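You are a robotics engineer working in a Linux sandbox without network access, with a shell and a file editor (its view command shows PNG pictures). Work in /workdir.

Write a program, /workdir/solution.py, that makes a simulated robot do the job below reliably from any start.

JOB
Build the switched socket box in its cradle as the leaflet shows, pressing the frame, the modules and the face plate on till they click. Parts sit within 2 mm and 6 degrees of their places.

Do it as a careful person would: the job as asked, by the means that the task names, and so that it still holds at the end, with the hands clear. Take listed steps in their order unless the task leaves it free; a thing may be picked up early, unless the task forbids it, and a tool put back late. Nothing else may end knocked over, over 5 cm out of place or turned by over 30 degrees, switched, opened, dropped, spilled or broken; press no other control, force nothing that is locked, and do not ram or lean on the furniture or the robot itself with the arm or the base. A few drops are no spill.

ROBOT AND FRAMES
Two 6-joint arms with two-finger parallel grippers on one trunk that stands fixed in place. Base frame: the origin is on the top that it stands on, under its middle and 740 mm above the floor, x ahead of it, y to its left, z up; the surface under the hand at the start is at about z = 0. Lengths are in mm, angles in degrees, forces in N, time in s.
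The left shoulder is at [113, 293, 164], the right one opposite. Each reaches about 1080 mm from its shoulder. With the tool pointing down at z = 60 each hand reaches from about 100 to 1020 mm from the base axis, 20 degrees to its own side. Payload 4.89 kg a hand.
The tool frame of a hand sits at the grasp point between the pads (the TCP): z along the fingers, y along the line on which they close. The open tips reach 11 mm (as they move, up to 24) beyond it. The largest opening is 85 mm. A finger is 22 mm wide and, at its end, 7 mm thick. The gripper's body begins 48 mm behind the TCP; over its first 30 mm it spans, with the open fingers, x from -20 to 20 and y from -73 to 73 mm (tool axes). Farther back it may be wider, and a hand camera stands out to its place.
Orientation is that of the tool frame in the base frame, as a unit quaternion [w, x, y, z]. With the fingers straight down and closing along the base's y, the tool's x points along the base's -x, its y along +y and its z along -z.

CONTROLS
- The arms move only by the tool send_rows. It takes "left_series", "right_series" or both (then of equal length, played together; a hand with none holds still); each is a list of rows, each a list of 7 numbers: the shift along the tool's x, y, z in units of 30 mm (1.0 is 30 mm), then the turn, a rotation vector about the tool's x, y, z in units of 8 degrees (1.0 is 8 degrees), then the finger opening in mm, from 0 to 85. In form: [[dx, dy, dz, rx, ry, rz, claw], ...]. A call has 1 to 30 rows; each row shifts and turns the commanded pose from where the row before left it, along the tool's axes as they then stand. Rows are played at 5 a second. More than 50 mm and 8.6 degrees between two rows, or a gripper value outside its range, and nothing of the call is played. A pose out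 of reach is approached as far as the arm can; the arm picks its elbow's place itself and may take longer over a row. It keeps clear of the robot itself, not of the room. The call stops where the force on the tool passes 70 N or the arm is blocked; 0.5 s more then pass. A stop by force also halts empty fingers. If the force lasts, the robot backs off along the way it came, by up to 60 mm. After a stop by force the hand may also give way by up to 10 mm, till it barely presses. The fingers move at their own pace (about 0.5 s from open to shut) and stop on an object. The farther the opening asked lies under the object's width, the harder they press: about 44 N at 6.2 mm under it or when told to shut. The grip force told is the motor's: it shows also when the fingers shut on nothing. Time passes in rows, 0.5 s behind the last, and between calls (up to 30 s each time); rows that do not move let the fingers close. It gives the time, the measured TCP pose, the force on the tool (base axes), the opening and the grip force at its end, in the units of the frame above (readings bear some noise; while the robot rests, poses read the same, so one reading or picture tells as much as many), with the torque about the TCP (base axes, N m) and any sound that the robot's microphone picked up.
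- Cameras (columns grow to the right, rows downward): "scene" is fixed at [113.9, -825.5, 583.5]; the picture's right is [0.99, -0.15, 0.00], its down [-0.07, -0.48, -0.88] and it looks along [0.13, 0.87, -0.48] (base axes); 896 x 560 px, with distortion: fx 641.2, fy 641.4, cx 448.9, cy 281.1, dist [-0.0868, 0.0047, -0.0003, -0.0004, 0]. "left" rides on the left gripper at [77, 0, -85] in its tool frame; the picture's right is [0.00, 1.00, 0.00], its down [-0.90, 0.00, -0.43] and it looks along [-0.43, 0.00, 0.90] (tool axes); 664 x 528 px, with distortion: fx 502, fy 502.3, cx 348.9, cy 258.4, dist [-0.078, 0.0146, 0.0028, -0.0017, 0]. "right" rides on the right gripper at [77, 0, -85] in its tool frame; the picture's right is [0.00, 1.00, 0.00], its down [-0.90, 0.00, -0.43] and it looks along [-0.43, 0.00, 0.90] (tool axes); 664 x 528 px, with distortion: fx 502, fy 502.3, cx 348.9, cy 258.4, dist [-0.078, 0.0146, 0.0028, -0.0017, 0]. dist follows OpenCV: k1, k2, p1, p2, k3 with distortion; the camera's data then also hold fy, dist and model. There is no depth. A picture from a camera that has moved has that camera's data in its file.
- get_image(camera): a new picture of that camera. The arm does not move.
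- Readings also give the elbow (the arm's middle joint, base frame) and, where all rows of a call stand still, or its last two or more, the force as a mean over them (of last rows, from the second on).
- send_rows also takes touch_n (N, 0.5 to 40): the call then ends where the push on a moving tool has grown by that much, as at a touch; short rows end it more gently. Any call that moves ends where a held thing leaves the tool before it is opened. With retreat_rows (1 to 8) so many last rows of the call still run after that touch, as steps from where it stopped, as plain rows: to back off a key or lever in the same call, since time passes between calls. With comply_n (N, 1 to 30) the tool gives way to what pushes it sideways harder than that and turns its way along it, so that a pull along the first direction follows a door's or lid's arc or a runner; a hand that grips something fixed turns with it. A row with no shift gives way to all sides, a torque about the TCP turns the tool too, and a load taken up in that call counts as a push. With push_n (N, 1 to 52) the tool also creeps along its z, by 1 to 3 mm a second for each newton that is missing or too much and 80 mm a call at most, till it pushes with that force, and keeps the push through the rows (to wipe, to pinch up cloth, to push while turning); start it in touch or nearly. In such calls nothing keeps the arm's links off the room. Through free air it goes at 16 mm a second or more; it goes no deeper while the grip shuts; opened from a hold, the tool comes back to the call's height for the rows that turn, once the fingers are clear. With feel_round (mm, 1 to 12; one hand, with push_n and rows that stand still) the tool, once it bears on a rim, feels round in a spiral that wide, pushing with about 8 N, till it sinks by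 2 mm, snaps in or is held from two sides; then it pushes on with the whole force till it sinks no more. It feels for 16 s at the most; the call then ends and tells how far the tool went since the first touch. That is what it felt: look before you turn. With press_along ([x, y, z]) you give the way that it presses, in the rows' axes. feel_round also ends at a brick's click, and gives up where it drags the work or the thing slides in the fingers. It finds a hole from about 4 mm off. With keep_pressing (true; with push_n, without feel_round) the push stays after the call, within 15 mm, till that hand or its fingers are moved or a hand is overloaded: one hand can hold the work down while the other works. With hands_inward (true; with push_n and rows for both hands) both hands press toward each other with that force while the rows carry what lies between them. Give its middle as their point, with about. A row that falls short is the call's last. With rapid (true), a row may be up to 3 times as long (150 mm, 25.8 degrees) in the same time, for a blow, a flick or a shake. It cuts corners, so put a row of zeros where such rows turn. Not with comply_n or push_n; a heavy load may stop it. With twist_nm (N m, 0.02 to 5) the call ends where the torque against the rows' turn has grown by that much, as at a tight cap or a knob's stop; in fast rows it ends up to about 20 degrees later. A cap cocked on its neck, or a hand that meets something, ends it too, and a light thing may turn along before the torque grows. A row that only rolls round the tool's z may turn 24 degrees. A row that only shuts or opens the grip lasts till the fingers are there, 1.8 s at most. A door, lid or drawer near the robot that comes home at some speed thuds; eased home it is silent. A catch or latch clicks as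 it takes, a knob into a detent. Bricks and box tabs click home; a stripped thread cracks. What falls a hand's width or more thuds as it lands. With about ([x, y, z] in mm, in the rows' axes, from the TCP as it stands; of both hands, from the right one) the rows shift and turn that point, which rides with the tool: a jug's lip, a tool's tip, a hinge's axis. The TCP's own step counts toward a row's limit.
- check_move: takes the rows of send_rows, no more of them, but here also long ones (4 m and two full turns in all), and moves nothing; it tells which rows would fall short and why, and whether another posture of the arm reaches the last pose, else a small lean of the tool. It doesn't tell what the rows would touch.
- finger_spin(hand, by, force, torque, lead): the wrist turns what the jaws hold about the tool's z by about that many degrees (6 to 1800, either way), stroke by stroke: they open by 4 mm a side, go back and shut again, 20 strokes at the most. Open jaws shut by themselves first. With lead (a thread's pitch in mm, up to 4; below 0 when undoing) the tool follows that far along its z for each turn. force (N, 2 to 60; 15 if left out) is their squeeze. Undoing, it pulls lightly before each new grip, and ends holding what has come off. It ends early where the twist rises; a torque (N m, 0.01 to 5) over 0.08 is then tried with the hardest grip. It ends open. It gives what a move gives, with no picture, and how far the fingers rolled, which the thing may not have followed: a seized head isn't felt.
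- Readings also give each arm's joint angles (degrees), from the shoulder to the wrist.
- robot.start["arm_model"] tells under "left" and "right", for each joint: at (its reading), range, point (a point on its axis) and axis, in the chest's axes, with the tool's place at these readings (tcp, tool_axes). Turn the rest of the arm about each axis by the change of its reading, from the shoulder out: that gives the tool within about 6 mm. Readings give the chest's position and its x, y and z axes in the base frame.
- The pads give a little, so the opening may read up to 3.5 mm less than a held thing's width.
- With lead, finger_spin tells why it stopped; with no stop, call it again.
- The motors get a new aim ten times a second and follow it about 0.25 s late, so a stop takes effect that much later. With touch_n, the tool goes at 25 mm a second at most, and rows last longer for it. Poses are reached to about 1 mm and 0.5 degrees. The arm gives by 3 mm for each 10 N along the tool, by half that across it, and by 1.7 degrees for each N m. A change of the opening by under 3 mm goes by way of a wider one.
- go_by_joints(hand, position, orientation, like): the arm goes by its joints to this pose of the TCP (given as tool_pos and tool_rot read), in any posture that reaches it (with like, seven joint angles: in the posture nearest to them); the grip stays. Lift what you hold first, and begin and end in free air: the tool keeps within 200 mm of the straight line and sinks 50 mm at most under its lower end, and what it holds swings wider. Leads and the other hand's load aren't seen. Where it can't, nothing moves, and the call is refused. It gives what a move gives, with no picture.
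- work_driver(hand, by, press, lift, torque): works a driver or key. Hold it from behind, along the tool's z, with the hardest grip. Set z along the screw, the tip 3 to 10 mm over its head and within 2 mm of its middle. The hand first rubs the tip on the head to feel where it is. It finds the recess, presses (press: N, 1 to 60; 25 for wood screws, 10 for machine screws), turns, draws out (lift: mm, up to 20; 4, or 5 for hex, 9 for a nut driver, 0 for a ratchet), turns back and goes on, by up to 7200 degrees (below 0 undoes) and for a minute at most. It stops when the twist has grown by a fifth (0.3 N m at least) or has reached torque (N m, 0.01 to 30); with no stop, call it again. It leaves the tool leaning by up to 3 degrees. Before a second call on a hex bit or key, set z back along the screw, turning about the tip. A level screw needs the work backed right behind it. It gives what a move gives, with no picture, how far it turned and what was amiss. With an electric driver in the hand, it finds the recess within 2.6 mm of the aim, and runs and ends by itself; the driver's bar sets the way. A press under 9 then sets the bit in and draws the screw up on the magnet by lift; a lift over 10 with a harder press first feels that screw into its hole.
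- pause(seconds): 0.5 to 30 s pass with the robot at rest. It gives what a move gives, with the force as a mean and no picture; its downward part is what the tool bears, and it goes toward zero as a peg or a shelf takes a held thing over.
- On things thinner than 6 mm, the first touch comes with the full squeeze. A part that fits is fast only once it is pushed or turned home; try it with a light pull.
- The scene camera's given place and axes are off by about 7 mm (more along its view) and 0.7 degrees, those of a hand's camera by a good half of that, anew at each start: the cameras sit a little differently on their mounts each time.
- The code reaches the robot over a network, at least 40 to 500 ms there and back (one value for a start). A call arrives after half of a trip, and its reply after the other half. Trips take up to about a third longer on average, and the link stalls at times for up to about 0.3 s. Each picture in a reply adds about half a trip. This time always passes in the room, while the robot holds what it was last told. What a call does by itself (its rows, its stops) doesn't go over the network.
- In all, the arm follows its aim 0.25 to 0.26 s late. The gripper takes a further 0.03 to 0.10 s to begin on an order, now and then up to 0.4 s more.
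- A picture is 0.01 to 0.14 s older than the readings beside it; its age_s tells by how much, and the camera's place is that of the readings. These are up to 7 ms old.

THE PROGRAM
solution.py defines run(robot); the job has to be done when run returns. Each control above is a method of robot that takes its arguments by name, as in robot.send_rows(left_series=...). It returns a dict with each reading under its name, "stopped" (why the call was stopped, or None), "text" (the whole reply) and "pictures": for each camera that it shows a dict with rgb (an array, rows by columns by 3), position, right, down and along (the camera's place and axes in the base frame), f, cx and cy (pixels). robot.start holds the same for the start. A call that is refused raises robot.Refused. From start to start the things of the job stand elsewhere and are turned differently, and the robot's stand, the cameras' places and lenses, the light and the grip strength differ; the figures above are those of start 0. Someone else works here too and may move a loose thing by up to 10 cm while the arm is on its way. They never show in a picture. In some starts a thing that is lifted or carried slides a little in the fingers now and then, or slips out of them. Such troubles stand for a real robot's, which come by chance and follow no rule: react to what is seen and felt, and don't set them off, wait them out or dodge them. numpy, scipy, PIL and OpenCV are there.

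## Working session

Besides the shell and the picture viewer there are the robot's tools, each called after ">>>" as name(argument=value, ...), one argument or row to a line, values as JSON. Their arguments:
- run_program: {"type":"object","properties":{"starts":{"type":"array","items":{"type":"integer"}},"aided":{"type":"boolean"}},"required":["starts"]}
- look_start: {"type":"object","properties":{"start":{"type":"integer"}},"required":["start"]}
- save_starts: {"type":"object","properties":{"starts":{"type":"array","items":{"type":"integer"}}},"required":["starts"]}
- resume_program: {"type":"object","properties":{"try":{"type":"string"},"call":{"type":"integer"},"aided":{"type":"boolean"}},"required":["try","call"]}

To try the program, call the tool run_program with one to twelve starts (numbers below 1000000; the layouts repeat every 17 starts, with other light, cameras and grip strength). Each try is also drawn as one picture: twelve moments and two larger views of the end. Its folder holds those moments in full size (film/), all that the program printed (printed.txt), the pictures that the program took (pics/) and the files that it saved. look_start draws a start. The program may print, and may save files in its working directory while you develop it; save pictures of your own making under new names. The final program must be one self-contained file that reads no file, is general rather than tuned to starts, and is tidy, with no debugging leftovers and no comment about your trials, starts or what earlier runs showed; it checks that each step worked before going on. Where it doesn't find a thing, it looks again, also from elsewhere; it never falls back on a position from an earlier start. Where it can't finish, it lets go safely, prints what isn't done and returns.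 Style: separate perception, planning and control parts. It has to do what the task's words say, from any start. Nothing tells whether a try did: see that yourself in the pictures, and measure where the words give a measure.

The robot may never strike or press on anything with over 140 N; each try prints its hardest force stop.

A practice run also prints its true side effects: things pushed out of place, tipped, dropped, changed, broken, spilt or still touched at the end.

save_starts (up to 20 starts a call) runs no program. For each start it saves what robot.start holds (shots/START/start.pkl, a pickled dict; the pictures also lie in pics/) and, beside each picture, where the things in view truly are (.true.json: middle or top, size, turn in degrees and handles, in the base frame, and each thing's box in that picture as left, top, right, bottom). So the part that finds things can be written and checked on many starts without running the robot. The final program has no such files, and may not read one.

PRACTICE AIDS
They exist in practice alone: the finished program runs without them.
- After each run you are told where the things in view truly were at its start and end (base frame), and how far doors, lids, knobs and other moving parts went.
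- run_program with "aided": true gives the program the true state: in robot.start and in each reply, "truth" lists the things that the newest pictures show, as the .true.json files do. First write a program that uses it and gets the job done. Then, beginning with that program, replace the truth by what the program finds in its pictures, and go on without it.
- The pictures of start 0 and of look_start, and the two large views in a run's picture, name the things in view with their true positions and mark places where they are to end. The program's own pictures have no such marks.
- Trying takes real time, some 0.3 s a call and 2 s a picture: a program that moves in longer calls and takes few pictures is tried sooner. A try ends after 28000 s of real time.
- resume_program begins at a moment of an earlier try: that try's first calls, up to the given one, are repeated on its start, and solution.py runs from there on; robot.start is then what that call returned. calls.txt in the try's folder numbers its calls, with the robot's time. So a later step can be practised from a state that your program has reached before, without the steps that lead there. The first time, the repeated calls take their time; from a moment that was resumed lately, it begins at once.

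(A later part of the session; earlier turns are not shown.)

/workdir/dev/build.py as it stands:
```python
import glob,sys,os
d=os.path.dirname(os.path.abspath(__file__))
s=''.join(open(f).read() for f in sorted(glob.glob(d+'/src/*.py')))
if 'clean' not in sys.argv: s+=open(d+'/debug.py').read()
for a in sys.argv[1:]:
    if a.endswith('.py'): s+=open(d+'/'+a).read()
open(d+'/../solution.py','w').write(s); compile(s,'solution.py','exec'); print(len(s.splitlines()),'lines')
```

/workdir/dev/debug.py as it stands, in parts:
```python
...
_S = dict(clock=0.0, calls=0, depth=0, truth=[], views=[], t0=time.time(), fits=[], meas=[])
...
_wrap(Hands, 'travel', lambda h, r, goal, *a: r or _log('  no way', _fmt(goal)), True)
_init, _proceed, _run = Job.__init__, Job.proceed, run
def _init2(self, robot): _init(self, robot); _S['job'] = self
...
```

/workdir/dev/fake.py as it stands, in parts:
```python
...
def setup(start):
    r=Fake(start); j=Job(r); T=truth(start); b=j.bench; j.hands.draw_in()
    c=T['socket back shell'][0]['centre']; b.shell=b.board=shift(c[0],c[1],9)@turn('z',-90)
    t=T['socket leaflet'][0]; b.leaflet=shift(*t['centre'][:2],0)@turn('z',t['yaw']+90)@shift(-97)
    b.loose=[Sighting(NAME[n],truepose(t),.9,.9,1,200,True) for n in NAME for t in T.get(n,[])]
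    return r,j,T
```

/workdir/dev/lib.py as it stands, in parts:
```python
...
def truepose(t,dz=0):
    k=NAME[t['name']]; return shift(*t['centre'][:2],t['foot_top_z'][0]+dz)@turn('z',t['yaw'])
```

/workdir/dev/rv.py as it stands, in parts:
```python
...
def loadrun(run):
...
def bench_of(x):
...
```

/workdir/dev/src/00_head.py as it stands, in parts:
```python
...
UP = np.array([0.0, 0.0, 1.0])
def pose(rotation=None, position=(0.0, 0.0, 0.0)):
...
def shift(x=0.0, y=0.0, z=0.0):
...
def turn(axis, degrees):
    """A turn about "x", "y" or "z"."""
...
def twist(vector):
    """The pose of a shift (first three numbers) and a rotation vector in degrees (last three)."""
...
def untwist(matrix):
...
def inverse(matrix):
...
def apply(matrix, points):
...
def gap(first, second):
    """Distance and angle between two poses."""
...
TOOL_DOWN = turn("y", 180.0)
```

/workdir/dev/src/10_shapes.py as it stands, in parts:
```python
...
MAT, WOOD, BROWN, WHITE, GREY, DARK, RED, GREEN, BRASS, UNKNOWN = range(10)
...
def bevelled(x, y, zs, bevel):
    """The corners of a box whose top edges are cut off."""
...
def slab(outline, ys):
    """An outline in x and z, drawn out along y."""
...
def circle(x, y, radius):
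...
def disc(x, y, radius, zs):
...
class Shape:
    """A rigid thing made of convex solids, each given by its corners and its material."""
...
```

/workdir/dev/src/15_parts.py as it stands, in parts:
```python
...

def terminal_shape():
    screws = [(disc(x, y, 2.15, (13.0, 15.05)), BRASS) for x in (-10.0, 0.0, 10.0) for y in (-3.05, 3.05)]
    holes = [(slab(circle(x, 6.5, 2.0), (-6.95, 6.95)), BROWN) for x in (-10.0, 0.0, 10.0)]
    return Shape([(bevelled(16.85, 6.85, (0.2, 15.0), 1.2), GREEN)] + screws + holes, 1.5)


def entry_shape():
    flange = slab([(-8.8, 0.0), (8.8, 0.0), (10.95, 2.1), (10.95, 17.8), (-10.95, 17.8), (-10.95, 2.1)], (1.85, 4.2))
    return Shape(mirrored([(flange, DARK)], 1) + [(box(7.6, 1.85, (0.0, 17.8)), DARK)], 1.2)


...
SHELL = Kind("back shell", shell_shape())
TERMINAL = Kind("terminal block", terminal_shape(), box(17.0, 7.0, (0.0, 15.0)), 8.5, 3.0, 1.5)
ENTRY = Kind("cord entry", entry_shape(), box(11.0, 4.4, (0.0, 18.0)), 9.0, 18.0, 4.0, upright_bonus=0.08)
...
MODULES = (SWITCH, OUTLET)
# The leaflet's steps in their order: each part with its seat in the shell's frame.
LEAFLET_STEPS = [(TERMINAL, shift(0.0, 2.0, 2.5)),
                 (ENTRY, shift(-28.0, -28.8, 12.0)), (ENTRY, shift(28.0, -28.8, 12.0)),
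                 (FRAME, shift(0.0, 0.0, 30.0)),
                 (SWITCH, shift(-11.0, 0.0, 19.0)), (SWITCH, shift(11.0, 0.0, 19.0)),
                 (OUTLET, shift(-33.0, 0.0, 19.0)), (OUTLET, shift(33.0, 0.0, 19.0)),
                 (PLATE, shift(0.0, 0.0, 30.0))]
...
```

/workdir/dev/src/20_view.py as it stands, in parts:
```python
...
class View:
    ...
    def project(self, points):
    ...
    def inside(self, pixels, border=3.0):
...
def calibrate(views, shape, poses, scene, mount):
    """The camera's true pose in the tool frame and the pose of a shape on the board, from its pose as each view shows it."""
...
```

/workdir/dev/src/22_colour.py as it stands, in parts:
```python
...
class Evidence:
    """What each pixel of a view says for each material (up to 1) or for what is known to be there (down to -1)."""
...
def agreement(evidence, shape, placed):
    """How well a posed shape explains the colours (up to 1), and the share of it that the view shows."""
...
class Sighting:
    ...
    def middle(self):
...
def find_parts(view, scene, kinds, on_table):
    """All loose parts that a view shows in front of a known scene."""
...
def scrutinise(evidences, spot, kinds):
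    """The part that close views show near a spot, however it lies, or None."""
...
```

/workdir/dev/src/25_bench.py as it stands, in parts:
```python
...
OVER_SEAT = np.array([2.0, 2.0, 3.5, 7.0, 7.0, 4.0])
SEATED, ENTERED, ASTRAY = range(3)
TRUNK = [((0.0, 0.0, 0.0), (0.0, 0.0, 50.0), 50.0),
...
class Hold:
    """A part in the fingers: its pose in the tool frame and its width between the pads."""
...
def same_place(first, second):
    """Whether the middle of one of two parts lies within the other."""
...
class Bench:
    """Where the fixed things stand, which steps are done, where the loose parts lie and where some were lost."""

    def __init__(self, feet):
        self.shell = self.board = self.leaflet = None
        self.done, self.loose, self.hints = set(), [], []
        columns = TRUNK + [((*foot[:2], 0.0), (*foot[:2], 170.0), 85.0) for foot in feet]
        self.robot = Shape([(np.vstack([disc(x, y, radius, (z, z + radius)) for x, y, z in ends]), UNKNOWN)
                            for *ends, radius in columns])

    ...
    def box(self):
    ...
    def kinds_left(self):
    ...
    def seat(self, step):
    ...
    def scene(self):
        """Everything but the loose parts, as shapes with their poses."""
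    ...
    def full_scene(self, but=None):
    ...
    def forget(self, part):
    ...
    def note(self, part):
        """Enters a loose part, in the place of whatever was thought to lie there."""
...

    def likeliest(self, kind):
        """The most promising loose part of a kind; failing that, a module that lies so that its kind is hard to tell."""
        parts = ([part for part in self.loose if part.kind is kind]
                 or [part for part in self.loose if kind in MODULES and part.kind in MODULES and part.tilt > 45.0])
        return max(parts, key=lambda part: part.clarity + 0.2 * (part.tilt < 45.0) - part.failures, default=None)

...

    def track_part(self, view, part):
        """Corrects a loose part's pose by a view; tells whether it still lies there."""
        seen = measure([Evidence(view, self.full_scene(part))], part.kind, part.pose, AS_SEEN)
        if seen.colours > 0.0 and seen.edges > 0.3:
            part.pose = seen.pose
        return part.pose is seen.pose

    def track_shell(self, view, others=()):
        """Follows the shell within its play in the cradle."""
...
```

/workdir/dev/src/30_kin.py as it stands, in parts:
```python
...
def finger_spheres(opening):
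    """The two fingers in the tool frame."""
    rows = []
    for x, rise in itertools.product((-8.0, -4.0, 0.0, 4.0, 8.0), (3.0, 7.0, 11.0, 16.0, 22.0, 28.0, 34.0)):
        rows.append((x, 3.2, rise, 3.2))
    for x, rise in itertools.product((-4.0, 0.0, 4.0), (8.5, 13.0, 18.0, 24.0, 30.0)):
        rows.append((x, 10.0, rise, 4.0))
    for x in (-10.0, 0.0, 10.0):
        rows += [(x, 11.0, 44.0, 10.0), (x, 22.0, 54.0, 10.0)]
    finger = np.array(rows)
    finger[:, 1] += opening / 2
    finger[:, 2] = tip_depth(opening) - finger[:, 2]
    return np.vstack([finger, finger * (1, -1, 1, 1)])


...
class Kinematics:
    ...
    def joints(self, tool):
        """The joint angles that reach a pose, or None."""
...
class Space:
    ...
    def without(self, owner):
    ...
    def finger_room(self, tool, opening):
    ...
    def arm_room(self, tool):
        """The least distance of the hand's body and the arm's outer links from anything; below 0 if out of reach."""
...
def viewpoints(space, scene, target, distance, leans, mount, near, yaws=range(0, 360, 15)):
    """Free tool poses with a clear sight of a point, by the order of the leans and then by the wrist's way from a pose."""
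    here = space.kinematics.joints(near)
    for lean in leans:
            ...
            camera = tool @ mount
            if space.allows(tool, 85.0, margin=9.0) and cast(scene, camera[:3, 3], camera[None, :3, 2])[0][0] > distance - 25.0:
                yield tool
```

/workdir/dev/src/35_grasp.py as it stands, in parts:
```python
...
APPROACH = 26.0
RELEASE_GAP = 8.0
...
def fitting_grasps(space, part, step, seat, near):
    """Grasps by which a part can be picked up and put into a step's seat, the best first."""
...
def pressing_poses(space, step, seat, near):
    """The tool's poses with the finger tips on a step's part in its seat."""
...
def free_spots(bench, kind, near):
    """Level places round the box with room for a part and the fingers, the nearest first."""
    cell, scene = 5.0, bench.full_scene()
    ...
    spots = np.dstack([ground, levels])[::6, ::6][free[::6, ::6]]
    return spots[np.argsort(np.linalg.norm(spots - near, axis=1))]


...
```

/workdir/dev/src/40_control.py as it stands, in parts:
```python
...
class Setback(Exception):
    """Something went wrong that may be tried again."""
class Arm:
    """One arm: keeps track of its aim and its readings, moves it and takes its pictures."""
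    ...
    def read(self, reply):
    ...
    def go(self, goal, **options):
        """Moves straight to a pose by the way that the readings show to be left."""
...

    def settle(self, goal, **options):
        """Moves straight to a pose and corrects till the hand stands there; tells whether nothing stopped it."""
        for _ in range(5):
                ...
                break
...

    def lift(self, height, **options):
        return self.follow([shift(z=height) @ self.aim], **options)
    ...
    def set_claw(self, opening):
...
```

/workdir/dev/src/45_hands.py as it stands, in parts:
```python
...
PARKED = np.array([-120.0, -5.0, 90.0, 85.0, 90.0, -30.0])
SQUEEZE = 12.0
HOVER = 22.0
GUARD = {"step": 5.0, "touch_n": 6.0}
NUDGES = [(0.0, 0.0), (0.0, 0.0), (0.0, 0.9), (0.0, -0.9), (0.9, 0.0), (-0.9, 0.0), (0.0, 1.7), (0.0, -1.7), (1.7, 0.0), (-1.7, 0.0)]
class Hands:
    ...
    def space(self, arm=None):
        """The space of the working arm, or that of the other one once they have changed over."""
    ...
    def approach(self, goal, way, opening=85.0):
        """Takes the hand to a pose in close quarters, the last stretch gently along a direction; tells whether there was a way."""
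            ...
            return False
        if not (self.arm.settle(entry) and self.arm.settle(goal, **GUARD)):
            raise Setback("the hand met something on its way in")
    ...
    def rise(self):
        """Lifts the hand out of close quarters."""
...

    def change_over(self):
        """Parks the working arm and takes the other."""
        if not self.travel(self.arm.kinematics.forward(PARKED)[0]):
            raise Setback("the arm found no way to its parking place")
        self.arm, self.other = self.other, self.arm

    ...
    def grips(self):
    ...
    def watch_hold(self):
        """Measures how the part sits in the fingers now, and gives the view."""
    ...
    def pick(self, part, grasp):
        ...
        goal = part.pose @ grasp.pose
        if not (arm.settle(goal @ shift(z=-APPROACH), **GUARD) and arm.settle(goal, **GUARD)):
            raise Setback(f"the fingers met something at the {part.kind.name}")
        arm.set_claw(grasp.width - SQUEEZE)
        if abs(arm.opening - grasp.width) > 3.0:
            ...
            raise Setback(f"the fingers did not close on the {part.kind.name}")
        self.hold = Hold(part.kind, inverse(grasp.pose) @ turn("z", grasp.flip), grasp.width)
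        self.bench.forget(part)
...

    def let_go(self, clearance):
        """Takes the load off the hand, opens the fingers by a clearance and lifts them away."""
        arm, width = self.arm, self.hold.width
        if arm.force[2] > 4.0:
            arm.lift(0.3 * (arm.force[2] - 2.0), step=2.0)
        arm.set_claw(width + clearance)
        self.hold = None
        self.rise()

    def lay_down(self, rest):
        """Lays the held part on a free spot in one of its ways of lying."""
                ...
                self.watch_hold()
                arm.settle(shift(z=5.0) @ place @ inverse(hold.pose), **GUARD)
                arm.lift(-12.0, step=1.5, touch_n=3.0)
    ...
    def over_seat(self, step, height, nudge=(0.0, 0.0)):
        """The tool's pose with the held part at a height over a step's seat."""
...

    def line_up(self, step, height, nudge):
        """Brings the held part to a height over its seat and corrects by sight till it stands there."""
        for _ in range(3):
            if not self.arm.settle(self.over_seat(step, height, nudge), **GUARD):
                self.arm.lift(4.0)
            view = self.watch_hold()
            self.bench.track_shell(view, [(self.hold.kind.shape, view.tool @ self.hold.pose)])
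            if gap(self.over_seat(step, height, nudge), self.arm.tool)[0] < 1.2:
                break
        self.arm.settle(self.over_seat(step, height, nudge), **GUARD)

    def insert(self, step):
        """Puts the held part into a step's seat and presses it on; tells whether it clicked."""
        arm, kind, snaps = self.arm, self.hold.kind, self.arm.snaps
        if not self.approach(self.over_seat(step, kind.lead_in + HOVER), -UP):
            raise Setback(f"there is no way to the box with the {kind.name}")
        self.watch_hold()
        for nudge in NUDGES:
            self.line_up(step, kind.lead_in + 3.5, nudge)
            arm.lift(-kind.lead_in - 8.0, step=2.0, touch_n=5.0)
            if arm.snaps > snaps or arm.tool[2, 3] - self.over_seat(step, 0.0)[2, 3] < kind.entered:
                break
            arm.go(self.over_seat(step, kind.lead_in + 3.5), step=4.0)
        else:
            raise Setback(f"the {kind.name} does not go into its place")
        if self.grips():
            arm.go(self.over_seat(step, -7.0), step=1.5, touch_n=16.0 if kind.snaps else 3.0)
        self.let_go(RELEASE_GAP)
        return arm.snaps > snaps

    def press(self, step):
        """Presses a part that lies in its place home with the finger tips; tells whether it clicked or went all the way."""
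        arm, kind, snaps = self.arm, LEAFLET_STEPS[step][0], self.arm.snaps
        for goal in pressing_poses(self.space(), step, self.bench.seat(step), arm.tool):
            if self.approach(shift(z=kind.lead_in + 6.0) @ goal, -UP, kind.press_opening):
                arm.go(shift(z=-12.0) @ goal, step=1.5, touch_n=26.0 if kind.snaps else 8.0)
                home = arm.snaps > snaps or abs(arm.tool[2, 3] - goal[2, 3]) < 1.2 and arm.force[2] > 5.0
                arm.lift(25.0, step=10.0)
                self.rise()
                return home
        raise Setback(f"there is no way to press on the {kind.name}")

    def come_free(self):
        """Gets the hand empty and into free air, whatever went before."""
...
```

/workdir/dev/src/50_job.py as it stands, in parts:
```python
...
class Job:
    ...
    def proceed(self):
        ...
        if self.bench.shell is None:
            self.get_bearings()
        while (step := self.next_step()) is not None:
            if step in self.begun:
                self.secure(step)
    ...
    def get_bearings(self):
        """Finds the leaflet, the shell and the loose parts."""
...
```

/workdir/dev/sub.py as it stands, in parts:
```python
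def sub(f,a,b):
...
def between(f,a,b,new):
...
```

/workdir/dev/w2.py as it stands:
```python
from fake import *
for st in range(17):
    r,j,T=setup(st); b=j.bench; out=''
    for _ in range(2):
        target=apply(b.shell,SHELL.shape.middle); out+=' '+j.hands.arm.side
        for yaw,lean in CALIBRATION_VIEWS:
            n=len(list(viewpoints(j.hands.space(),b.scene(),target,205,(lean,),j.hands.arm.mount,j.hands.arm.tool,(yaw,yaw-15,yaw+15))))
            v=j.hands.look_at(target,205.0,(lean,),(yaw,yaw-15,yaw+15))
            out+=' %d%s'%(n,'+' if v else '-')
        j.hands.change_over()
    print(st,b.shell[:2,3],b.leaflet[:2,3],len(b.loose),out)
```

```bash
cd /workdir/dev; python3 - <<'E'
s=open('fake.py').read()
s=s.replace("c=T['socket back shell'][0]['centre'];","c=T['socket back shell'][0]['centre'] if 'socket back shell' in T else np.round((np.array(T['grey mounting frame'][0]['centre'])-(25,190,0)-(230,-125,0))/50)*50+(185,-125,0);")
s=s.replace("t=T['socket leaflet'][0];","t=T.get('socket leaflet',[dict(centre=np.array(c)+(330,0,0),yaw=-90)])[0];")
open('fake.py','w').write(s)
E
python3 w2.py
```

```text
0 [285.  75.] [503.24  63.23] 9  right 3+ 3+ 3+ 3+ 3+ 3+ left 3+ 3+ 3+ 3+ 3+ 3+
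1 [235.  25.] [440. -38.] 8  right 3+ 3+ 3+ 3+ 3+ 3+ left 3+ 3+ 3+ 3+ 3+ 3+
2 [285. -25.] [509.24  29.23] 9  right 3+ 3+ 3+ 3+ 3+ 3+ left 3+ 3+ 3+ 3+ 3+ 3+
3 [285. -75.] [498.01 -43.69] 8  right 3+ 3+ 3+ 3+ 3+ 3+ left 3+ 3+ 3+ 3+ 3+ 3+
4 [285.  25.] [508.   7.] 9  right 3+ 3+ 3+ 3+ 3+ 3+ left 3+ 3+ 3+ 3+ 3+ 3+
5 [285.  75.] [505.01  15.31] 9  right 3+ 3+ 3+ 3+ 3+ 3+ left 3+ 3+ 3+ 3+ 3+ 3+
6 [ 285. -125.] [496.06 -55.61] 8  right 3+ 3+ 3+ 3+ 3+ 3+ left 3+ 3+ 3+ 3+ 3+ 3+
7 [285.  75.] [512.06  89.39] 9  right 3+ 3+ 3+ 3+ 3+ 3+ left 3+ 3+ 3+ 3+ 3+ 3+
8 [285. -25.] [521.  -4.] 9  right 3+ 3+ 3+ 3+ 3+ 3+ left 3+ 3+ 3+ 3+ 3+ 3+
9 [285. -25.] [508.06  33.61] 9  right 3+ 3+ 3+ 3+ 3+ 3+ left 3+ 3+ 3+ 3+ 3+ 3+
10 [185. -25.] [414.01 -16.31] 8  right 3+ 3+ 3+ 3+ 3+ 3+ left 3+ 3+ 3+ 3+ 3+ 3+
11 [235.  25.] [455.24 -46.77] 7  right 3+ 3+ 3+ 3+ 3+ 3+ left 3+ 3+ 3+ 3+ 3+ 3+
12 [235. -75.] [458.24 -76.23] 8  right 3+ 3+ 3+ 3+ 3+ 3+ left 3+ 3+ 3+ 3+ 3+ 3+
13 [285. -75.] [518. -75.] 7  right 3+ 3+ 3+ 3+ 3+ 3+ left 3+ 3+ 3+ 3+ 3+ 3+
14 [285. -25.] [510.24 -59.23] 9  right 3+ 3+ 3+ 3+ 3+ 3+ left 3+ 3+ 3+ 3+ 3+ 3+
15 [235.  25.] [467.01 141.31] 8  right 3+ 3+ 3+ 3+ 3+ 3+ left 3+ 3+ 3+ 3+ 3+ 3+
16 [ 235. -125.] [ 467.01 -124.31] 9  right 3+ 3+ 3+ 2+ 3+ 3+ left 3+ 3+ 3+ 3+ 3+ 3+
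```

```bash
cd /workdir/runs/012_start2; sed -n '185,275p' log.txt | sed 's/the force on the tool changed by as much as was asked; the//; s/stopped in row/row/' | cut -c1-190
```

```text
 403   474      hold V403 q0.81/0.81 in tool [-0.4  0.2 23. ] pitch0.1 h-90.1 TRUE  err[ 0.6 -0.3 -0.3] yaw-90 tilt0
 403   474      shell V403 q0.30 P[285.  -25.3   9.2] z[0. 0. 1.] h-90.0
 403   474     lined (0.0, 0.9) [ 0.1  0.5  6.4 -0.1  0.1 -0.1]
 404   476      ! row 3 (right hand):   [] [287.6, -24.8, 48.3] [1.2, 0.3, 0.4] 13.9
 410   481      hold V410 q0.81/0.82 in tool [-0.4  0.2 23. ] pitch0.1 h-90.1 TRUE  err[-0.2 -0.3  0.2] yaw-90 tilt1
 410   481      shell V410 q0.30 P[285.  -25.3   9.2] z[0. 0. 1.] h-90.0
 410   481     lined (0.0, -0.9) [-0.  -1.2  6.9 -0.1  0.2 -0.1]
 411   483      ! row 3 (right hand):   [] [286.7, -24.1, 48.4] [-0.4, -0.7, 1.1] 13.9
 415   486      hold V415 q0.79/0.77 in tool [-0.4  0.2 23. ] pitch0.1 h-89.9 TRUE  err[-0.5  0.   0. ] yaw-90 tilt0
 415   486      shell V415 q0.34 P[285.  -25.3   9.2] z[0. 0. 1.] h-90.0
 415   486     lined (0.9, 0.0) [ 0.7  0.4  6.7 -0.1 -0.1  0.1]
 416   488      ! row 3 (right hand):   [] [286.8, -26.0, 48.5] [0.9, 3.2, 0.2] 13.9
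 419   490      hold V419 q0.79/0.78 in tool [-0.4  0.2 23. ] pitch0.2 h-90.2 TRUE  err[-0.1  0.3  0.6] yaw-91 tilt0
 419   490      shell V419 q0.36 P[285.  -25.3   9.2] z[0. 0. 1.] h-90.0
 419   490     lined (-0.9, 0.0) [-0.6 -0.1  6.3 -0.2  0.1 -0.2]
 420   492      ! row 2 (right hand):   [] [286.9, -24.3, 48.4] [0.0, 0.4, 1.3] 13.9
 423   493      hold V423 q0.74/0.78 in tool [-0.3  0.2 23. ] pitch0.2 h-90.2 TRUE  err[ 0.5 -0.2  0.6] yaw-91 tilt0
 423   493      shell V423 q0.33 P[285.  -25.3   9.2] z[0. 0. 1.] h-90.0
 423   493     lined (0.0, 1.7) [-0.1  1.4  6.3 -0.1 -0.  -0.2]
 424   495      ! row 2 (right hand):   [] [288.3, -24.9, 48.6] [-0.2, -0.2, 0.8] 13.9
 431   501      hold V431 q0.77/0.80 in tool [-0.4  0.2 23. ] pitch0.2 h-90.2 TRUE  err[-0.   0.3 -0.2] yaw-91 tilt0
 431   501      shell V431 q0.81 P[284.5 -25.    9.1] z[0. 0. 1.] h-90.3
 436   506     lined (0.0, -1.7) [-0.4 -2.6  5.7  0.2 -0.   0.1]
 437   508      ! row 4 (right hand):   [] [284.8, -23.8, 44.8] [-0.4, 0.5, 0.7] 13.9
 443   513      hold V443 q0.77/0.76 in tool [-0.4  0.2 23. ] pitch0.2 h-90.5 TRUE  err[ 0.7 -0.6  0.4] yaw-91 tilt0
 443   513      shell V443 q0.83 P[284.1 -25.    9. ] z[-0.  0.  1.] h-90.0
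 445   516     lined (1.7, 0.0) [ 2.  -0.1  6.6 -0.   0.1  0. ]
 446   517      ! row 6 (right hand):   [] [285.8, -25.9, 42.9] [0.4, 0.3, 1.3] 13.9
 447   518      ! row 2 (right hand):   [] [285.7, -26.0, 43.0] [0.6, 0.8, -0.2] 13.9
 447   518   let_go 8.0
 449   521    inserted False
 449   521  secure 0
 455   525     shell V455 q0.71 P[283.8 -25.4   9. ] z[-0. -0.  1.] h-90.0
 455   525     state 0 [V452 V455] SEATED <terminal block [285. -26.  20.] t0 c0.42 e0.78 s1.0> <terminal block [285. -26.  20.] t0 c0.42 e0.78 s1.0> [ 0.4 -0.4  0.9 -0.1 -0.2 -0.1]
 455   525  fetch 1
 455   525   inspect <cord entry [ 367. -154.   17.] t0 c0.70 e0.90 s1.0>
 461   533      examined [V458 V461] <cord entry [ 368. -154.   18.] t0 c0.76 e0.92 s1.0 I>h10.2 TRUE  err[-0.4 -0.1 -0.5] yaw-170 tilt0
 461   533   pick <cord entry [ 368. -154.   18.] t0 c0.76 e0.92 s1.0 I> G(w9 g23 [-0.  0. 33.])
 468   550      part V468 True <cord entry [ 367. -154.   18.] t0 c0.75 e0.87 s1.0> h10.1 TRUE  err[-0.6 -0.2 -0.4] yaw-170 tilt0
 476   559      hold V476 q0.81/0.85 in tool [-0.   0.  24.4] pitch0.0 h-170.0 TRUE  err[-0.3 -0.4 -0.2] yaw-170 tilt0
 476   559     picked True right 8.4
 476   559  insert 1
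 480   565     hold V480 q0.56/0.59 in tool [-0.1  0.  24.4] pitch0.0 h-89.9 TRUE  err[ 0.4 -0.1 -0.2] yaw-90 tilt0
 485   570      hold V485 q0.53/0.54 in tool [-0.1 -0.  24.4] pitch0.0 h-89.9 TRUE  err[ 0.3 -0.1 -0.8] yaw-90 tilt0
 485   570      shell V485 q0.72 P[284.  -25.6   9. ] z[0. 0. 1.] h-90.0
 485   570     lined (0.0, 0.0) [-0.5  0.1 21.3 -0.1  0.   0.1]
 486   573      ! row 13 (right hand):  [] [254.9, 2.0, 53.9] [0.1, -0.4, 1.6] 8.4
 487   574      ! row 2 (right hand):   [] [254.9, 2.0, 53.9] [0.3, 0.5, 0.2] 8.4
 487   574   let_go 8.0
 489   577    inserted False
 489   577  secure 1
 495   581     shell V495 q0.73 P[284.  -25.7   9.1] z[-0. -0.  1.] h-90.1
 495   581     state 1 [V492 V495] SEATED <cord entry [255.   2.  30.] t1 c0.69 e0.76 s0.9> <cord entry [255.   2.  30.] t2 c0.69 e0.77 s0.9> [ 0.3 -0.1 -0.2  1.5 -0.2 -0. ]
 495   581  fetch 2
 495   581   inspect <cord entry [190. 169.   9.] t0 c0.63 e0.98 s1.0>
 501   589      examined [V498 V501] <cord entry [189. 169.   8.] t0 c0.75 e0.87 s1.0 I>h53.7 TRUE  err[ 0.4  0.3 -0.5] yaw-126 tilt0
 501   589   pick <cord entry [189. 169.   8.] t0 c0.75 e0.87 s1.0 I> G(w9 g23 [-0.  0. 33.])
 514   607      part V514 True <cord entry [189. 169.   9.] t0 c0.83 e0.82 s1.0> h53.7 TRUE  err[ 0.5  0.2 -0.4] yaw-126 tilt0
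 524   618      hold V524 q0.87/0.90 in tool [ 0.1  0.  24.4] pitch0.0 h53.4 TRUE  err[ 0.3  0.1 -0.5] yaw-126 tilt0
 524   618     picked True right 8.5
 524   618  insert 2
 537   633     hold V537 q0.69/0.72 in tool [ 0.1  0.  24.4] pitch0.0 h-89.7 TRUE  err[ 0.1 -0.  -0.5] yaw90 tilt0
 543   639      hold V543 q0.55/0.57 in tool [ 0.1  0.  24.4] pitch0.0 h-90.3 TRUE  err[0.1 0.6 0.1] yaw90 tilt1
 543   639      shell V543 q0.57 P[284.1 -25.8   9.1] z[0. 0. 1.] h-90.1
 545   642     lined (0.0, 0.0) [ 0.3  0.3 21.4 -0.1 -0.2 -0.2]
 546   644      ! row 6 (right hand):   [] [255.4, -53.6, 69.3] [0.4, 0.8, 0.3] 8.5
 550   647      hold V550 q0.57/0.59 in tool [ 0.1  0.  24.4] pitch0.0 h-90.0 TRUE  err[-0.4 -0.   0.6] yaw90 tilt0
 550   647      shell V550 q0.56 P[284.1 -26.1   9.2] z[-0. -0.  1.] h-90.0
 550   647     lined (0.0, 0.0) [-0.2  0.3 21.5  0.1  0.3 -0.1]
 551   650      ! row 13 (right hand):  [] [255.5, -54.1, 54.3] [-0.1, 0.4, 0.6] 8.5
 552   651      ! row 2 (right hand):   [] [255.4, -54.0, 54.3] [-1.1, 0.8, 1.2] 8.5
 552   651   let_go 8.0
 554   654    inserted False
 554   654  secure 2
 560   659     shell V560 q0.69 P[284.  -25.5   9.2] z[-0. -0.  1.] h-89.9
 560   659     state 2 [V557 V560] SEATED <cord entry [256. -54.  30.] t1 c0.69 e0.73 s1.0> <cord entry [256. -54.  30.] t1 c0.69 e0.73 s1.0> [ 0.3  0.5 -0.4  1.2 -0.1  0.2]
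 560   659  inner_parts_in_place 3
 566   666     shell V566 q0.69 P[284.2 -25.2   9.1] z[0. 0. 1.] h-90.0
 566   666     state 0 [V563 V566] SEATED <terminal block [286. -26.  20.] t1 c0.34 e0.86 s1.0> <terminal block [286. -26.  20.] t1 c0.34 e0.86 s1.0> [ 0.8 -0.6  0.4 -0.9 -0.4 -0.2]
 566   666     state 1 [V563 V566] SEATED <cord entry [255.   2.  29.] t1 c0.65 e0.91 s0.9> <cord entry [255.   2.  29.] t1 c0.66 e0.92 s0.9> [ 0.5 -0.4 -0.6  0.6  0.2 -0.2]
 566   666     state 2 [V563 V566] SEATED <cord entry [255. -54.  29.] t1 c0.62 e0.78 s0.9> <cord entry [255. -54.  29.] t1 c0.61 e0.80 s0.9> [ 0.8  0.3 -0.7  0.9 -0.   0.4]
 566   666  fetch 3
 566   666   inspect <frame [355. 165.  23.] t0 c0.86 e0.81 s1.0>
 572   677      examined [V569 V572] <frame [355. 165.  22.] t0 c0.80 e0.83 s1.0 I>h89.9 TRUE  err[-0.4  0.3 -0.8] yaw-90 tilt0
 572   677   pick <frame [355. 165.  22.] t0 c0.80 e0.83 s1.0 I> G(w53 g67 [ 0. -0. 22.])
 576   690      part V576 True <frame [354. 165.  23.] t0 c0.78 e0.82 s1.0> h90.0 TRUE  err[-0.6  0.  -0.5] yaw-90 tilt0
 589   704      hold V589 q0.80/0.81 in tool [ 0.2  0.  18.9] pitch0.2 h-90.1 TRUE  err[-0.1 -0.5  0.1] yaw-90 tilt0
 589   704     picked True right 53.3
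 589   704  insert 3
 596   712     hold V596 q0.77/0.77 in tool [ 0.2  0.  18.9] pitch0.2 h-89.7 TRUE  err[ 0.1  0.5 -0. ] yaw-90 tilt0
 602   718      hold V602 q0.69/0.68 in tool [ 0.2  0.  18.9] pitch0.2 h-90.2 TRUE  err[ 0.3 -0.3  0.4] yaw-90 tilt0
```

```bash
cd /workdir/dev; cat sub.py; python3 - <<'E'
from sub import *
# terminal: its y is the long side
between('15','def terminal_shape():','def entry_shape():','''def terminal_shape():
    screws = [(disc(x, y, 2.15, (13.0, 15.05)), BRASS) for x in (-3.05, 3.05) for y in (-10.0, 0.0, 10.0)]
    holes = [(slab(circle(y, 6.5, 2.0), (-6.95, 6.95))[:, (1, 0, 2)], BROWN) for y in (-10.0, 0.0, 10.0)]
    return Shape([(bevelled(6.85, 16.85, (0.2, 15.0), 1.2), GREEN)] + screws + holes, 1.5)


''')
sub('15','box(17.0, 7.0, (0.0, 15.0)), 8.5, 3.0, 1.5)','box(7.0, 17.0, (0.0, 15.0)), 8.5, 3.0, 1.9)')
sub('15','(TERMINAL, shift(0.0, 2.0, 2.5)),','(TERMINAL, shift(0.0, 2.0, 2.5) @ turn("z", 90.0)),')
sub('30','rows.append((x, 10.0, rise, 4.0))','rows.append((x, 11.0, rise, 4.0))')
sub('30','[0][0] > distance - 25.0','[0][0] > distance - 45.0')
E
grep -n "def terminal_shape" -A6 src/15_parts.py
```

```text
def sub(f,a,b):
    f='/workdir/dev/src/'+f if not f.startswith('/') else f
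    import glob; f=glob.glob(f+'*')[0]
    s=open(f).read(); assert s.count(a)==1,(f,a,s.count(a)); open(f,'w').write(s.replace(a,b))
def between(f,a,b,new):
    import glob; f=glob.glob('/workdir/dev/src/'+f+'*')[0]
    s=open(f).read(); assert s.count(a)==1,(f,a,s.count(a)); i=s.index(a); j=s.index(b,i+len(a)) if b else len(s)
    open(f,'w').write(s[:i]+new+s[j:])
32:def terminal_shape():
33-    screws = [(disc(x, y, 2.15, (13.0, 15.05)), BRASS) for x in (-3.05, 3.05) for y in (-10.0, 0.0, 10.0)]
34-    holes = [(slab(circle(y, 6.5, 2.0), (-6.95, 6.95))[:, (1, 0, 2)], BROWN) for y in (-10.0, 0.0, 10.0)]
35-    return Shape([(bevelled(6.85, 16.85, (0.2, 15.0), 1.2), GREEN)] + screws + holes, 1.5)
36-
37-
38-def entry_shape():
```

```bash
cd /workdir/dev; python3 - <<'E'
from sub import *
sub('25','''    """Where the fixed things stand, which steps are done, where the loose parts lie and where some were lost."""''',
'''    """Where the fixed things stand, which steps are done, where the loose parts lie, where some were lost and where none is."""''')
sub('25','self.done, self.loose, self.hints = set(), [], []','self.done, self.loose, self.hints, self.dismissed = set(), [], [], []')
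between('25','    def likeliest(self, kind):','    def track_part','''    def on_box(self, part):
        return bool(np.all(np.abs(apply(inverse(self.shell), part.middle)[:2]) < SHELL.shape.half[:2] + 8.0))

    def likeliest(self, kind):
        """The most promising loose part of a kind; failing that, a module that lies so that its kind is hard to tell."""
        shown = [part for part in self.loose if part.share > 0.4]
        parts = ([part for part in shown if part.kind is kind]
                 or [part for part in shown if kind in MODULES and part.kind in MODULES and part.tilt > 45.0])
        return max(parts, key=lambda part: part.clarity + 0.2 * (part.tilt < 45.0) + self.on_box(part) - part.failures, default=None)

    def plausible(self, part):
        """Whether a sighting is worth keeping. An unclear one is not where a close look has shown no part."""
        doubtful = part.edges < CLEAR_EDGES and any(np.linalg.norm(part.middle - spot) < 35.0 for spot in self.dismissed)
        return part.middle[2] < 80.0 and not doubtful

    def take_in(self, view):
        """Brings the list of loose parts up to date with a view."""
        evidence = Evidence(view, self.scene())
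        for part in self.loose:
            if view.inside(view.project(part.middle)):
                colours, share = agreement(evidence, part.kind.shape, part.pose)
                if share > 0.5 and colours < -0.1:
                    self.forget(part)
        for part in find_parts(view, self.scene(), self.kinds_left(), self.on_table):
            if self.plausible(part) and all(part.clarity > other.clarity for other in self.loose if same_place(other, part)):
                self.note(part)

    def examine(self, views, part):
        """Replaces a sighting by what close views show at its place."""
        for view in views:
            self.take_in(view)
        self.forget(part)
        seen = scrutinise([Evidence(view, self.full_scene()) for view in views], part.middle, self.kinds_left())
        if seen is not None and seen.edges > CLEAR_EDGES and seen.colours > 0.1:
            self.note(replace(seen, inspected=True, failures=part.failures))
            return
        self.dismissed.append(part.middle)
        if part.edges > CLEAR_EDGES:
            self.hints.append(part.middle)

''')
sub('25','SEATED, ENTERED, ASTRAY = range(3)','CLEAR_EDGES = 0.45\nSEATED, ENTERED, ASTRAY = range(3)')
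sub('25','seen.colours > 0.0 and seen.edges > 0.3','seen.colours > 0.1 and seen.edges > 0.4')

between('40','    def settle(self','    def lift(','''    def settle(self, goal, slack=0.55, **options):
        """Moves straight to a pose and corrects till the hand stands there; tells whether nothing stopped it."""
        for _ in range(4):
            if np.all(np.abs(untwist(inverse(goal) @ self.tool)) < slack * np.array([1.0, 1.0, 1.4, 0.7, 0.7, 0.7])):
                break
            if not self.go(goal, **options):
                return False
        return True

''')
sub('45','if not (self.arm.settle(entry) and self.arm.settle(goal, **GUARD)):','if not (self.arm.settle(entry, 3.0) and self.arm.settle(goal, 2.0, **GUARD)):')
sub('45','''        if not (arm.settle(goal @ shift(z=-APPROACH), **GUARD) and arm.settle(goal, **GUARD)):
            raise Setback(f"the fingers met something at the {part.kind.name}")
''','''        if not (arm.settle(goal @ shift(z=-APPROACH), 1.2, **GUARD) and arm.settle(goal, 0.7, **GUARD)):
            raise Setback(f"the fingers met something at the {part.kind.name}")
        miss = twist(untwist(inverse(arm.tool) @ goal) * ALONG_PADS)
''')
sub('45','Hold(part.kind, inverse(grasp.pose) @ turn("z", grasp.flip), grasp.width)','Hold(part.kind, miss @ inverse(grasp.pose) @ turn("z", grasp.flip), grasp.width)')
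sub('45','SQUEEZE = 12.0\n','ALONG_PADS = np.array([1.0, 0.0, 1.0, 0.0, 1.0, 0.0])\nSQUEEZE = 12.0\n')
between('45','    def let_go(self','    def lay_down','''    def let_go(self, clearance):
        """Opens the fingers by a clearance and lifts them away."""
        self.arm.set_claw(self.hold.width + clearance)
        self.hold = None
        self.rise()

''')
sub('45','arm.settle(shift(z=5.0) @ place @ inverse(hold.pose), **GUARD)','arm.settle(shift(z=5.0) @ place @ inverse(hold.pose), 1.5, **GUARD)')
between('45','    def line_up(self','    def come_free','''    def line_up(self, step, height, nudge):
        """Brings the held part to a height over its seat and corrects by sight till it stands there."""
        arm = self.arm
        for _ in range(3):
            free = arm.settle(self.over_seat(step, height, nudge), 1.0, **GUARD)
            if not free:
                arm.lift(4.0)
            view = self.watch_hold()
            self.bench.track_shell(view, [(self.hold.kind.shape, view.tool @ self.hold.pose)])
            if free and gap(self.over_seat(step, height, nudge), arm.tool)[0] < 2.0:
                break
        if not arm.settle(self.over_seat(step, height, nudge), **GUARD):
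            raise Setback(f"something is in the way of the {self.hold.kind.name}")

    def insert(self, step):
        """Puts the held part into a step's seat and presses it on; tells whether it clicked."""
        arm, kind = self.arm, self.hold.kind
        if not self.approach(self.over_seat(step, kind.lead_in + HOVER), -UP):
            raise Setback(f"there is no way to the box with the {kind.name}")
        self.watch_hold()
        for nudge in NUDGES:
            self.line_up(step, kind.lead_in + 3.5, nudge)
            snaps = arm.snaps
            arm.lift(-kind.lead_in - 8.0, step=2.0, touch_n=5.0)
            if arm.snaps > snaps or arm.tool[2, 3] - self.over_seat(step, 0.0)[2, 3] < kind.entered:
                break
            arm.go(self.over_seat(step, kind.lead_in + 3.5), step=4.0)
        else:
            raise Setback(f"the {kind.name} does not go into its place")
        if kind.snaps and self.grips():
            arm.go(self.over_seat(step, -7.0), step=1.5, touch_n=16.0)
        self.let_go(RELEASE_GAP)
        return arm.snaps > snaps

    def press(self, step):
        """Presses a part that lies in its place home with the finger tips; tells whether it clicked or went all the way."""
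        arm, kind, snaps = self.arm, LEAFLET_STEPS[step][0], self.arm.snaps
        for goal in pressing_poses(self.space(), step, self.bench.seat(step), arm.tool):
            if self.approach(shift(z=kind.lead_in + 6.0) @ goal, -UP, kind.press_opening):
                arm.settle(shift(z=kind.lead_in + 6.0) @ goal, 0.8, **GUARD)
                touched = not arm.go(shift(z=-12.0) @ goal, step=1.5, touch_n=26.0 if kind.snaps else 8.0)
                home = arm.snaps > snaps or touched and abs(arm.tool[2, 3] - goal[2, 3]) < 1.2
                arm.lift(25.0, step=10.0)
                self.rise()
                return home
        raise Setback(f"there is no way to press on the {kind.name}")

''')
sub('50','''            self.get_bearings()
        while''','''            self.get_bearings()
        self.calibrate_once()
        while''')
sub('50','''    def change_over(self):
        self.hands.change_over()
        if not self.hands.arm.calibrated:
            self.calibrate([self.bench.shell])
''','''    def calibrate_once(self):
        if not self.hands.arm.calibrated:
            self.calibrate([self.bench.shell])

    def change_over(self):
        self.hands.change_over()
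        self.calibrate_once()
''')
sub('35','return spots[np.argsort(np.linalg.norm(spots - near, axis=1))]','return spots[np.argsort(np.linalg.norm(spots - (near + 2.0 * bench.shell[:3, 3]) / 3.0, axis=1))]')
sub('35','"""Level places round the box with room for a part and the fingers, the nearest first."""','"""Level places with room for a part and the fingers; first those close to the box, on the side of a point."""')
E
sed -i "s/return shift(\*t\['centre'\]\[:2\],t\['foot_top_z'\]\[0\]+dz)@turn('z',t\['yaw'\])/return shift(*t['centre'][:2],t['foot_top_z'][0]+dz)@turn('z',t['yaw']+90*(k is TERMINAL))/" lib.py
cat > w3.py <<'E'
from fake import *
R=loadrun('012')
for n,xy in ((645,(263,-399)),(681,(155,-185))):
    r,j,T=setup(2); x=R[n]; b=bench_of(x); j.bench=j.hands.bench=b
    part=min(b.loose,key=lambda p:np.linalg.norm(p.middle[:2]-xy)); print(part.middle)
    for arm in (j.hands.arm,j.hands.other):
        sp=j.hands.space(arm)
        print(arm.side,[g.pose[:3,3] for g in fitting_grasps(sp,part,5,b.seat(5),arm.tool)])
        sp=sp.without(part)
        for flip in (0,180):
            g=part.pose@turn('z',flip)@shift(2.5,0,20.2)@TOOL_DOWN@shift(z=-22.4)
            print('  pick',[round(sp.arm_room(g@shift(z=-k)),1) for k in (0,12,26,45)], sp.finger_room(g,54), sp.kinematics.joints(g))
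            g=b.seat(5)@shift(2.5,0,20.2)@turn('z',flip)@TOOL_DOWN@shift(z=-22.4)
            print('  place',[round(sp.arm_room(g@shift(z=-k)),1) for k in (0,12,26,45)], [sp.finger_room(g@shift(z=-k),o) for k in (0,12) for o in (40,48)])
E
python3 w3.py
```

```text
[ 262.97 -399.17   14.94]
right []
  pick [-100.0, -100.0, -100.0, -100.0] 22.17690914380768 None
  place [40.0, 40.0, 40.0, 40.0] [2.2000000000000126, 3.43701740241805, 7.33482320686966, 9.985693004161767]
  pick [-100.0, -100.0, -100.0, -100.0] 22.18750673607795 None
  place [40.0, 40.0, 40.0, 40.0] [2.2000000000000126, 3.43701740241805, 7.3348232068696655, 9.985693004161774]
left []
  pick [-100.0, -100.0, -100.0, -100.0] 22.17690914380768 None
  place [40.0, 40.0, 40.0, 40.0] [2.2000000000000126, 3.43701740241805, 7.33482320686966, 9.985693004161767]
  pick [6.1, -0.9, -7.5, -13.4] 22.18750673607795 [ 66.96  57.49  48.51 106.11  90.07   4.45]
  place [40.0, 40.0, 40.0, 40.0] [2.2000000000000126, 3.43701740241805, 7.3348232068696655, 9.985693004161774]
[ 154.13 -185.07   14.85]
right [array([-6.39,  0.  , 44.17]), array([-6.39,  0.  , 44.17]), array([-1.39, -0.  , 44.17]), array([-1.39,  0.  , 44.17])]
  pick [-100.0, -100.0, 40.0, 40.0] 15.786385852060512 None
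  place [40.0, 40.0, 40.0, 40.0] [2.2000000000000126, 3.43701740241805, 7.33482320686966, 9.985693004161767]
  pick [-100.0, -100.0, 40.0, 40.0] 18.930676625966612 None
  place [40.0, 40.0, 40.0, 40.0] [2.2000000000000126, 3.43701740241805, 7.3348232068696655, 9.985693004161774]
left [array([ 2.5,  0. , 42.6]), array([-2.5,  0. , 42.6]), array([ 2.5, -0. , 42.6]), array([-2.5,  0. , 42.6]), array([ 6.39,  0.  , 44.17]), array([-6.39,  0.  , 44.17]), array([ 6.39, -0.  , 44.17]), array([-6.39,  0.  , 44.17]), array([-1.39,  0.  , 44.17]), array([ 1.39, -0.  , 44.17]), array([-1.39, -0.  , 44.17]), array([ 1.39, -0.  , 44.17])]
  pick [40.0, 40.0, 40.0, 40.0] 15.786385852060512 [  68.74   27.97  102.58  130.55   90.   -111.26]
  place [40.0, 40.0, 40.0, 40.0] [2.2000000000000126, 3.43701740241805, 7.33482320686966, 9.985693004161767]
  pick [40.0, 40.0, 40.0, 40.0] 18.930676625966612 [ 68.3   28.05 102.45 130.5   90.    68.3 ]
  place [40.0, 40.0, 40.0, 40.0] [2.2000000000000126, 3.43701740241805, 7.3348232068696655, 9.985693004161774]
```

```bash
cd /workdir/dev; python3 - <<'E'
s=open('debug.py').read()
s=s.replace("_init, _proceed, _run =","""_settle, _go = Arm.settle, Arm.go
def _settle2(self, goal, *a, **k):
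    _S['trail'] = [untwist(inverse(goal) @ self.tool)]
    r = _settle(self, goal, *a, **k)
    with open('settle.txt', 'a') as f: print(_S['calls'], a, ' | '.join(' '.join('%.2f' % x for x in v) for v in _S.pop('trail')), file=f)
    return r
def _go2(self, goal, **k):
    r = _go(self, goal, **k); _S.get('trail', []).append(untwist(inverse(goal) @ self.tool)); return r
Arm.settle, Arm.go = _settle2, _go2
_init, _proceed, _run =""")
open('debug.py','w').write(s)
E
python3 build.py
```

```text
2043 lines
```

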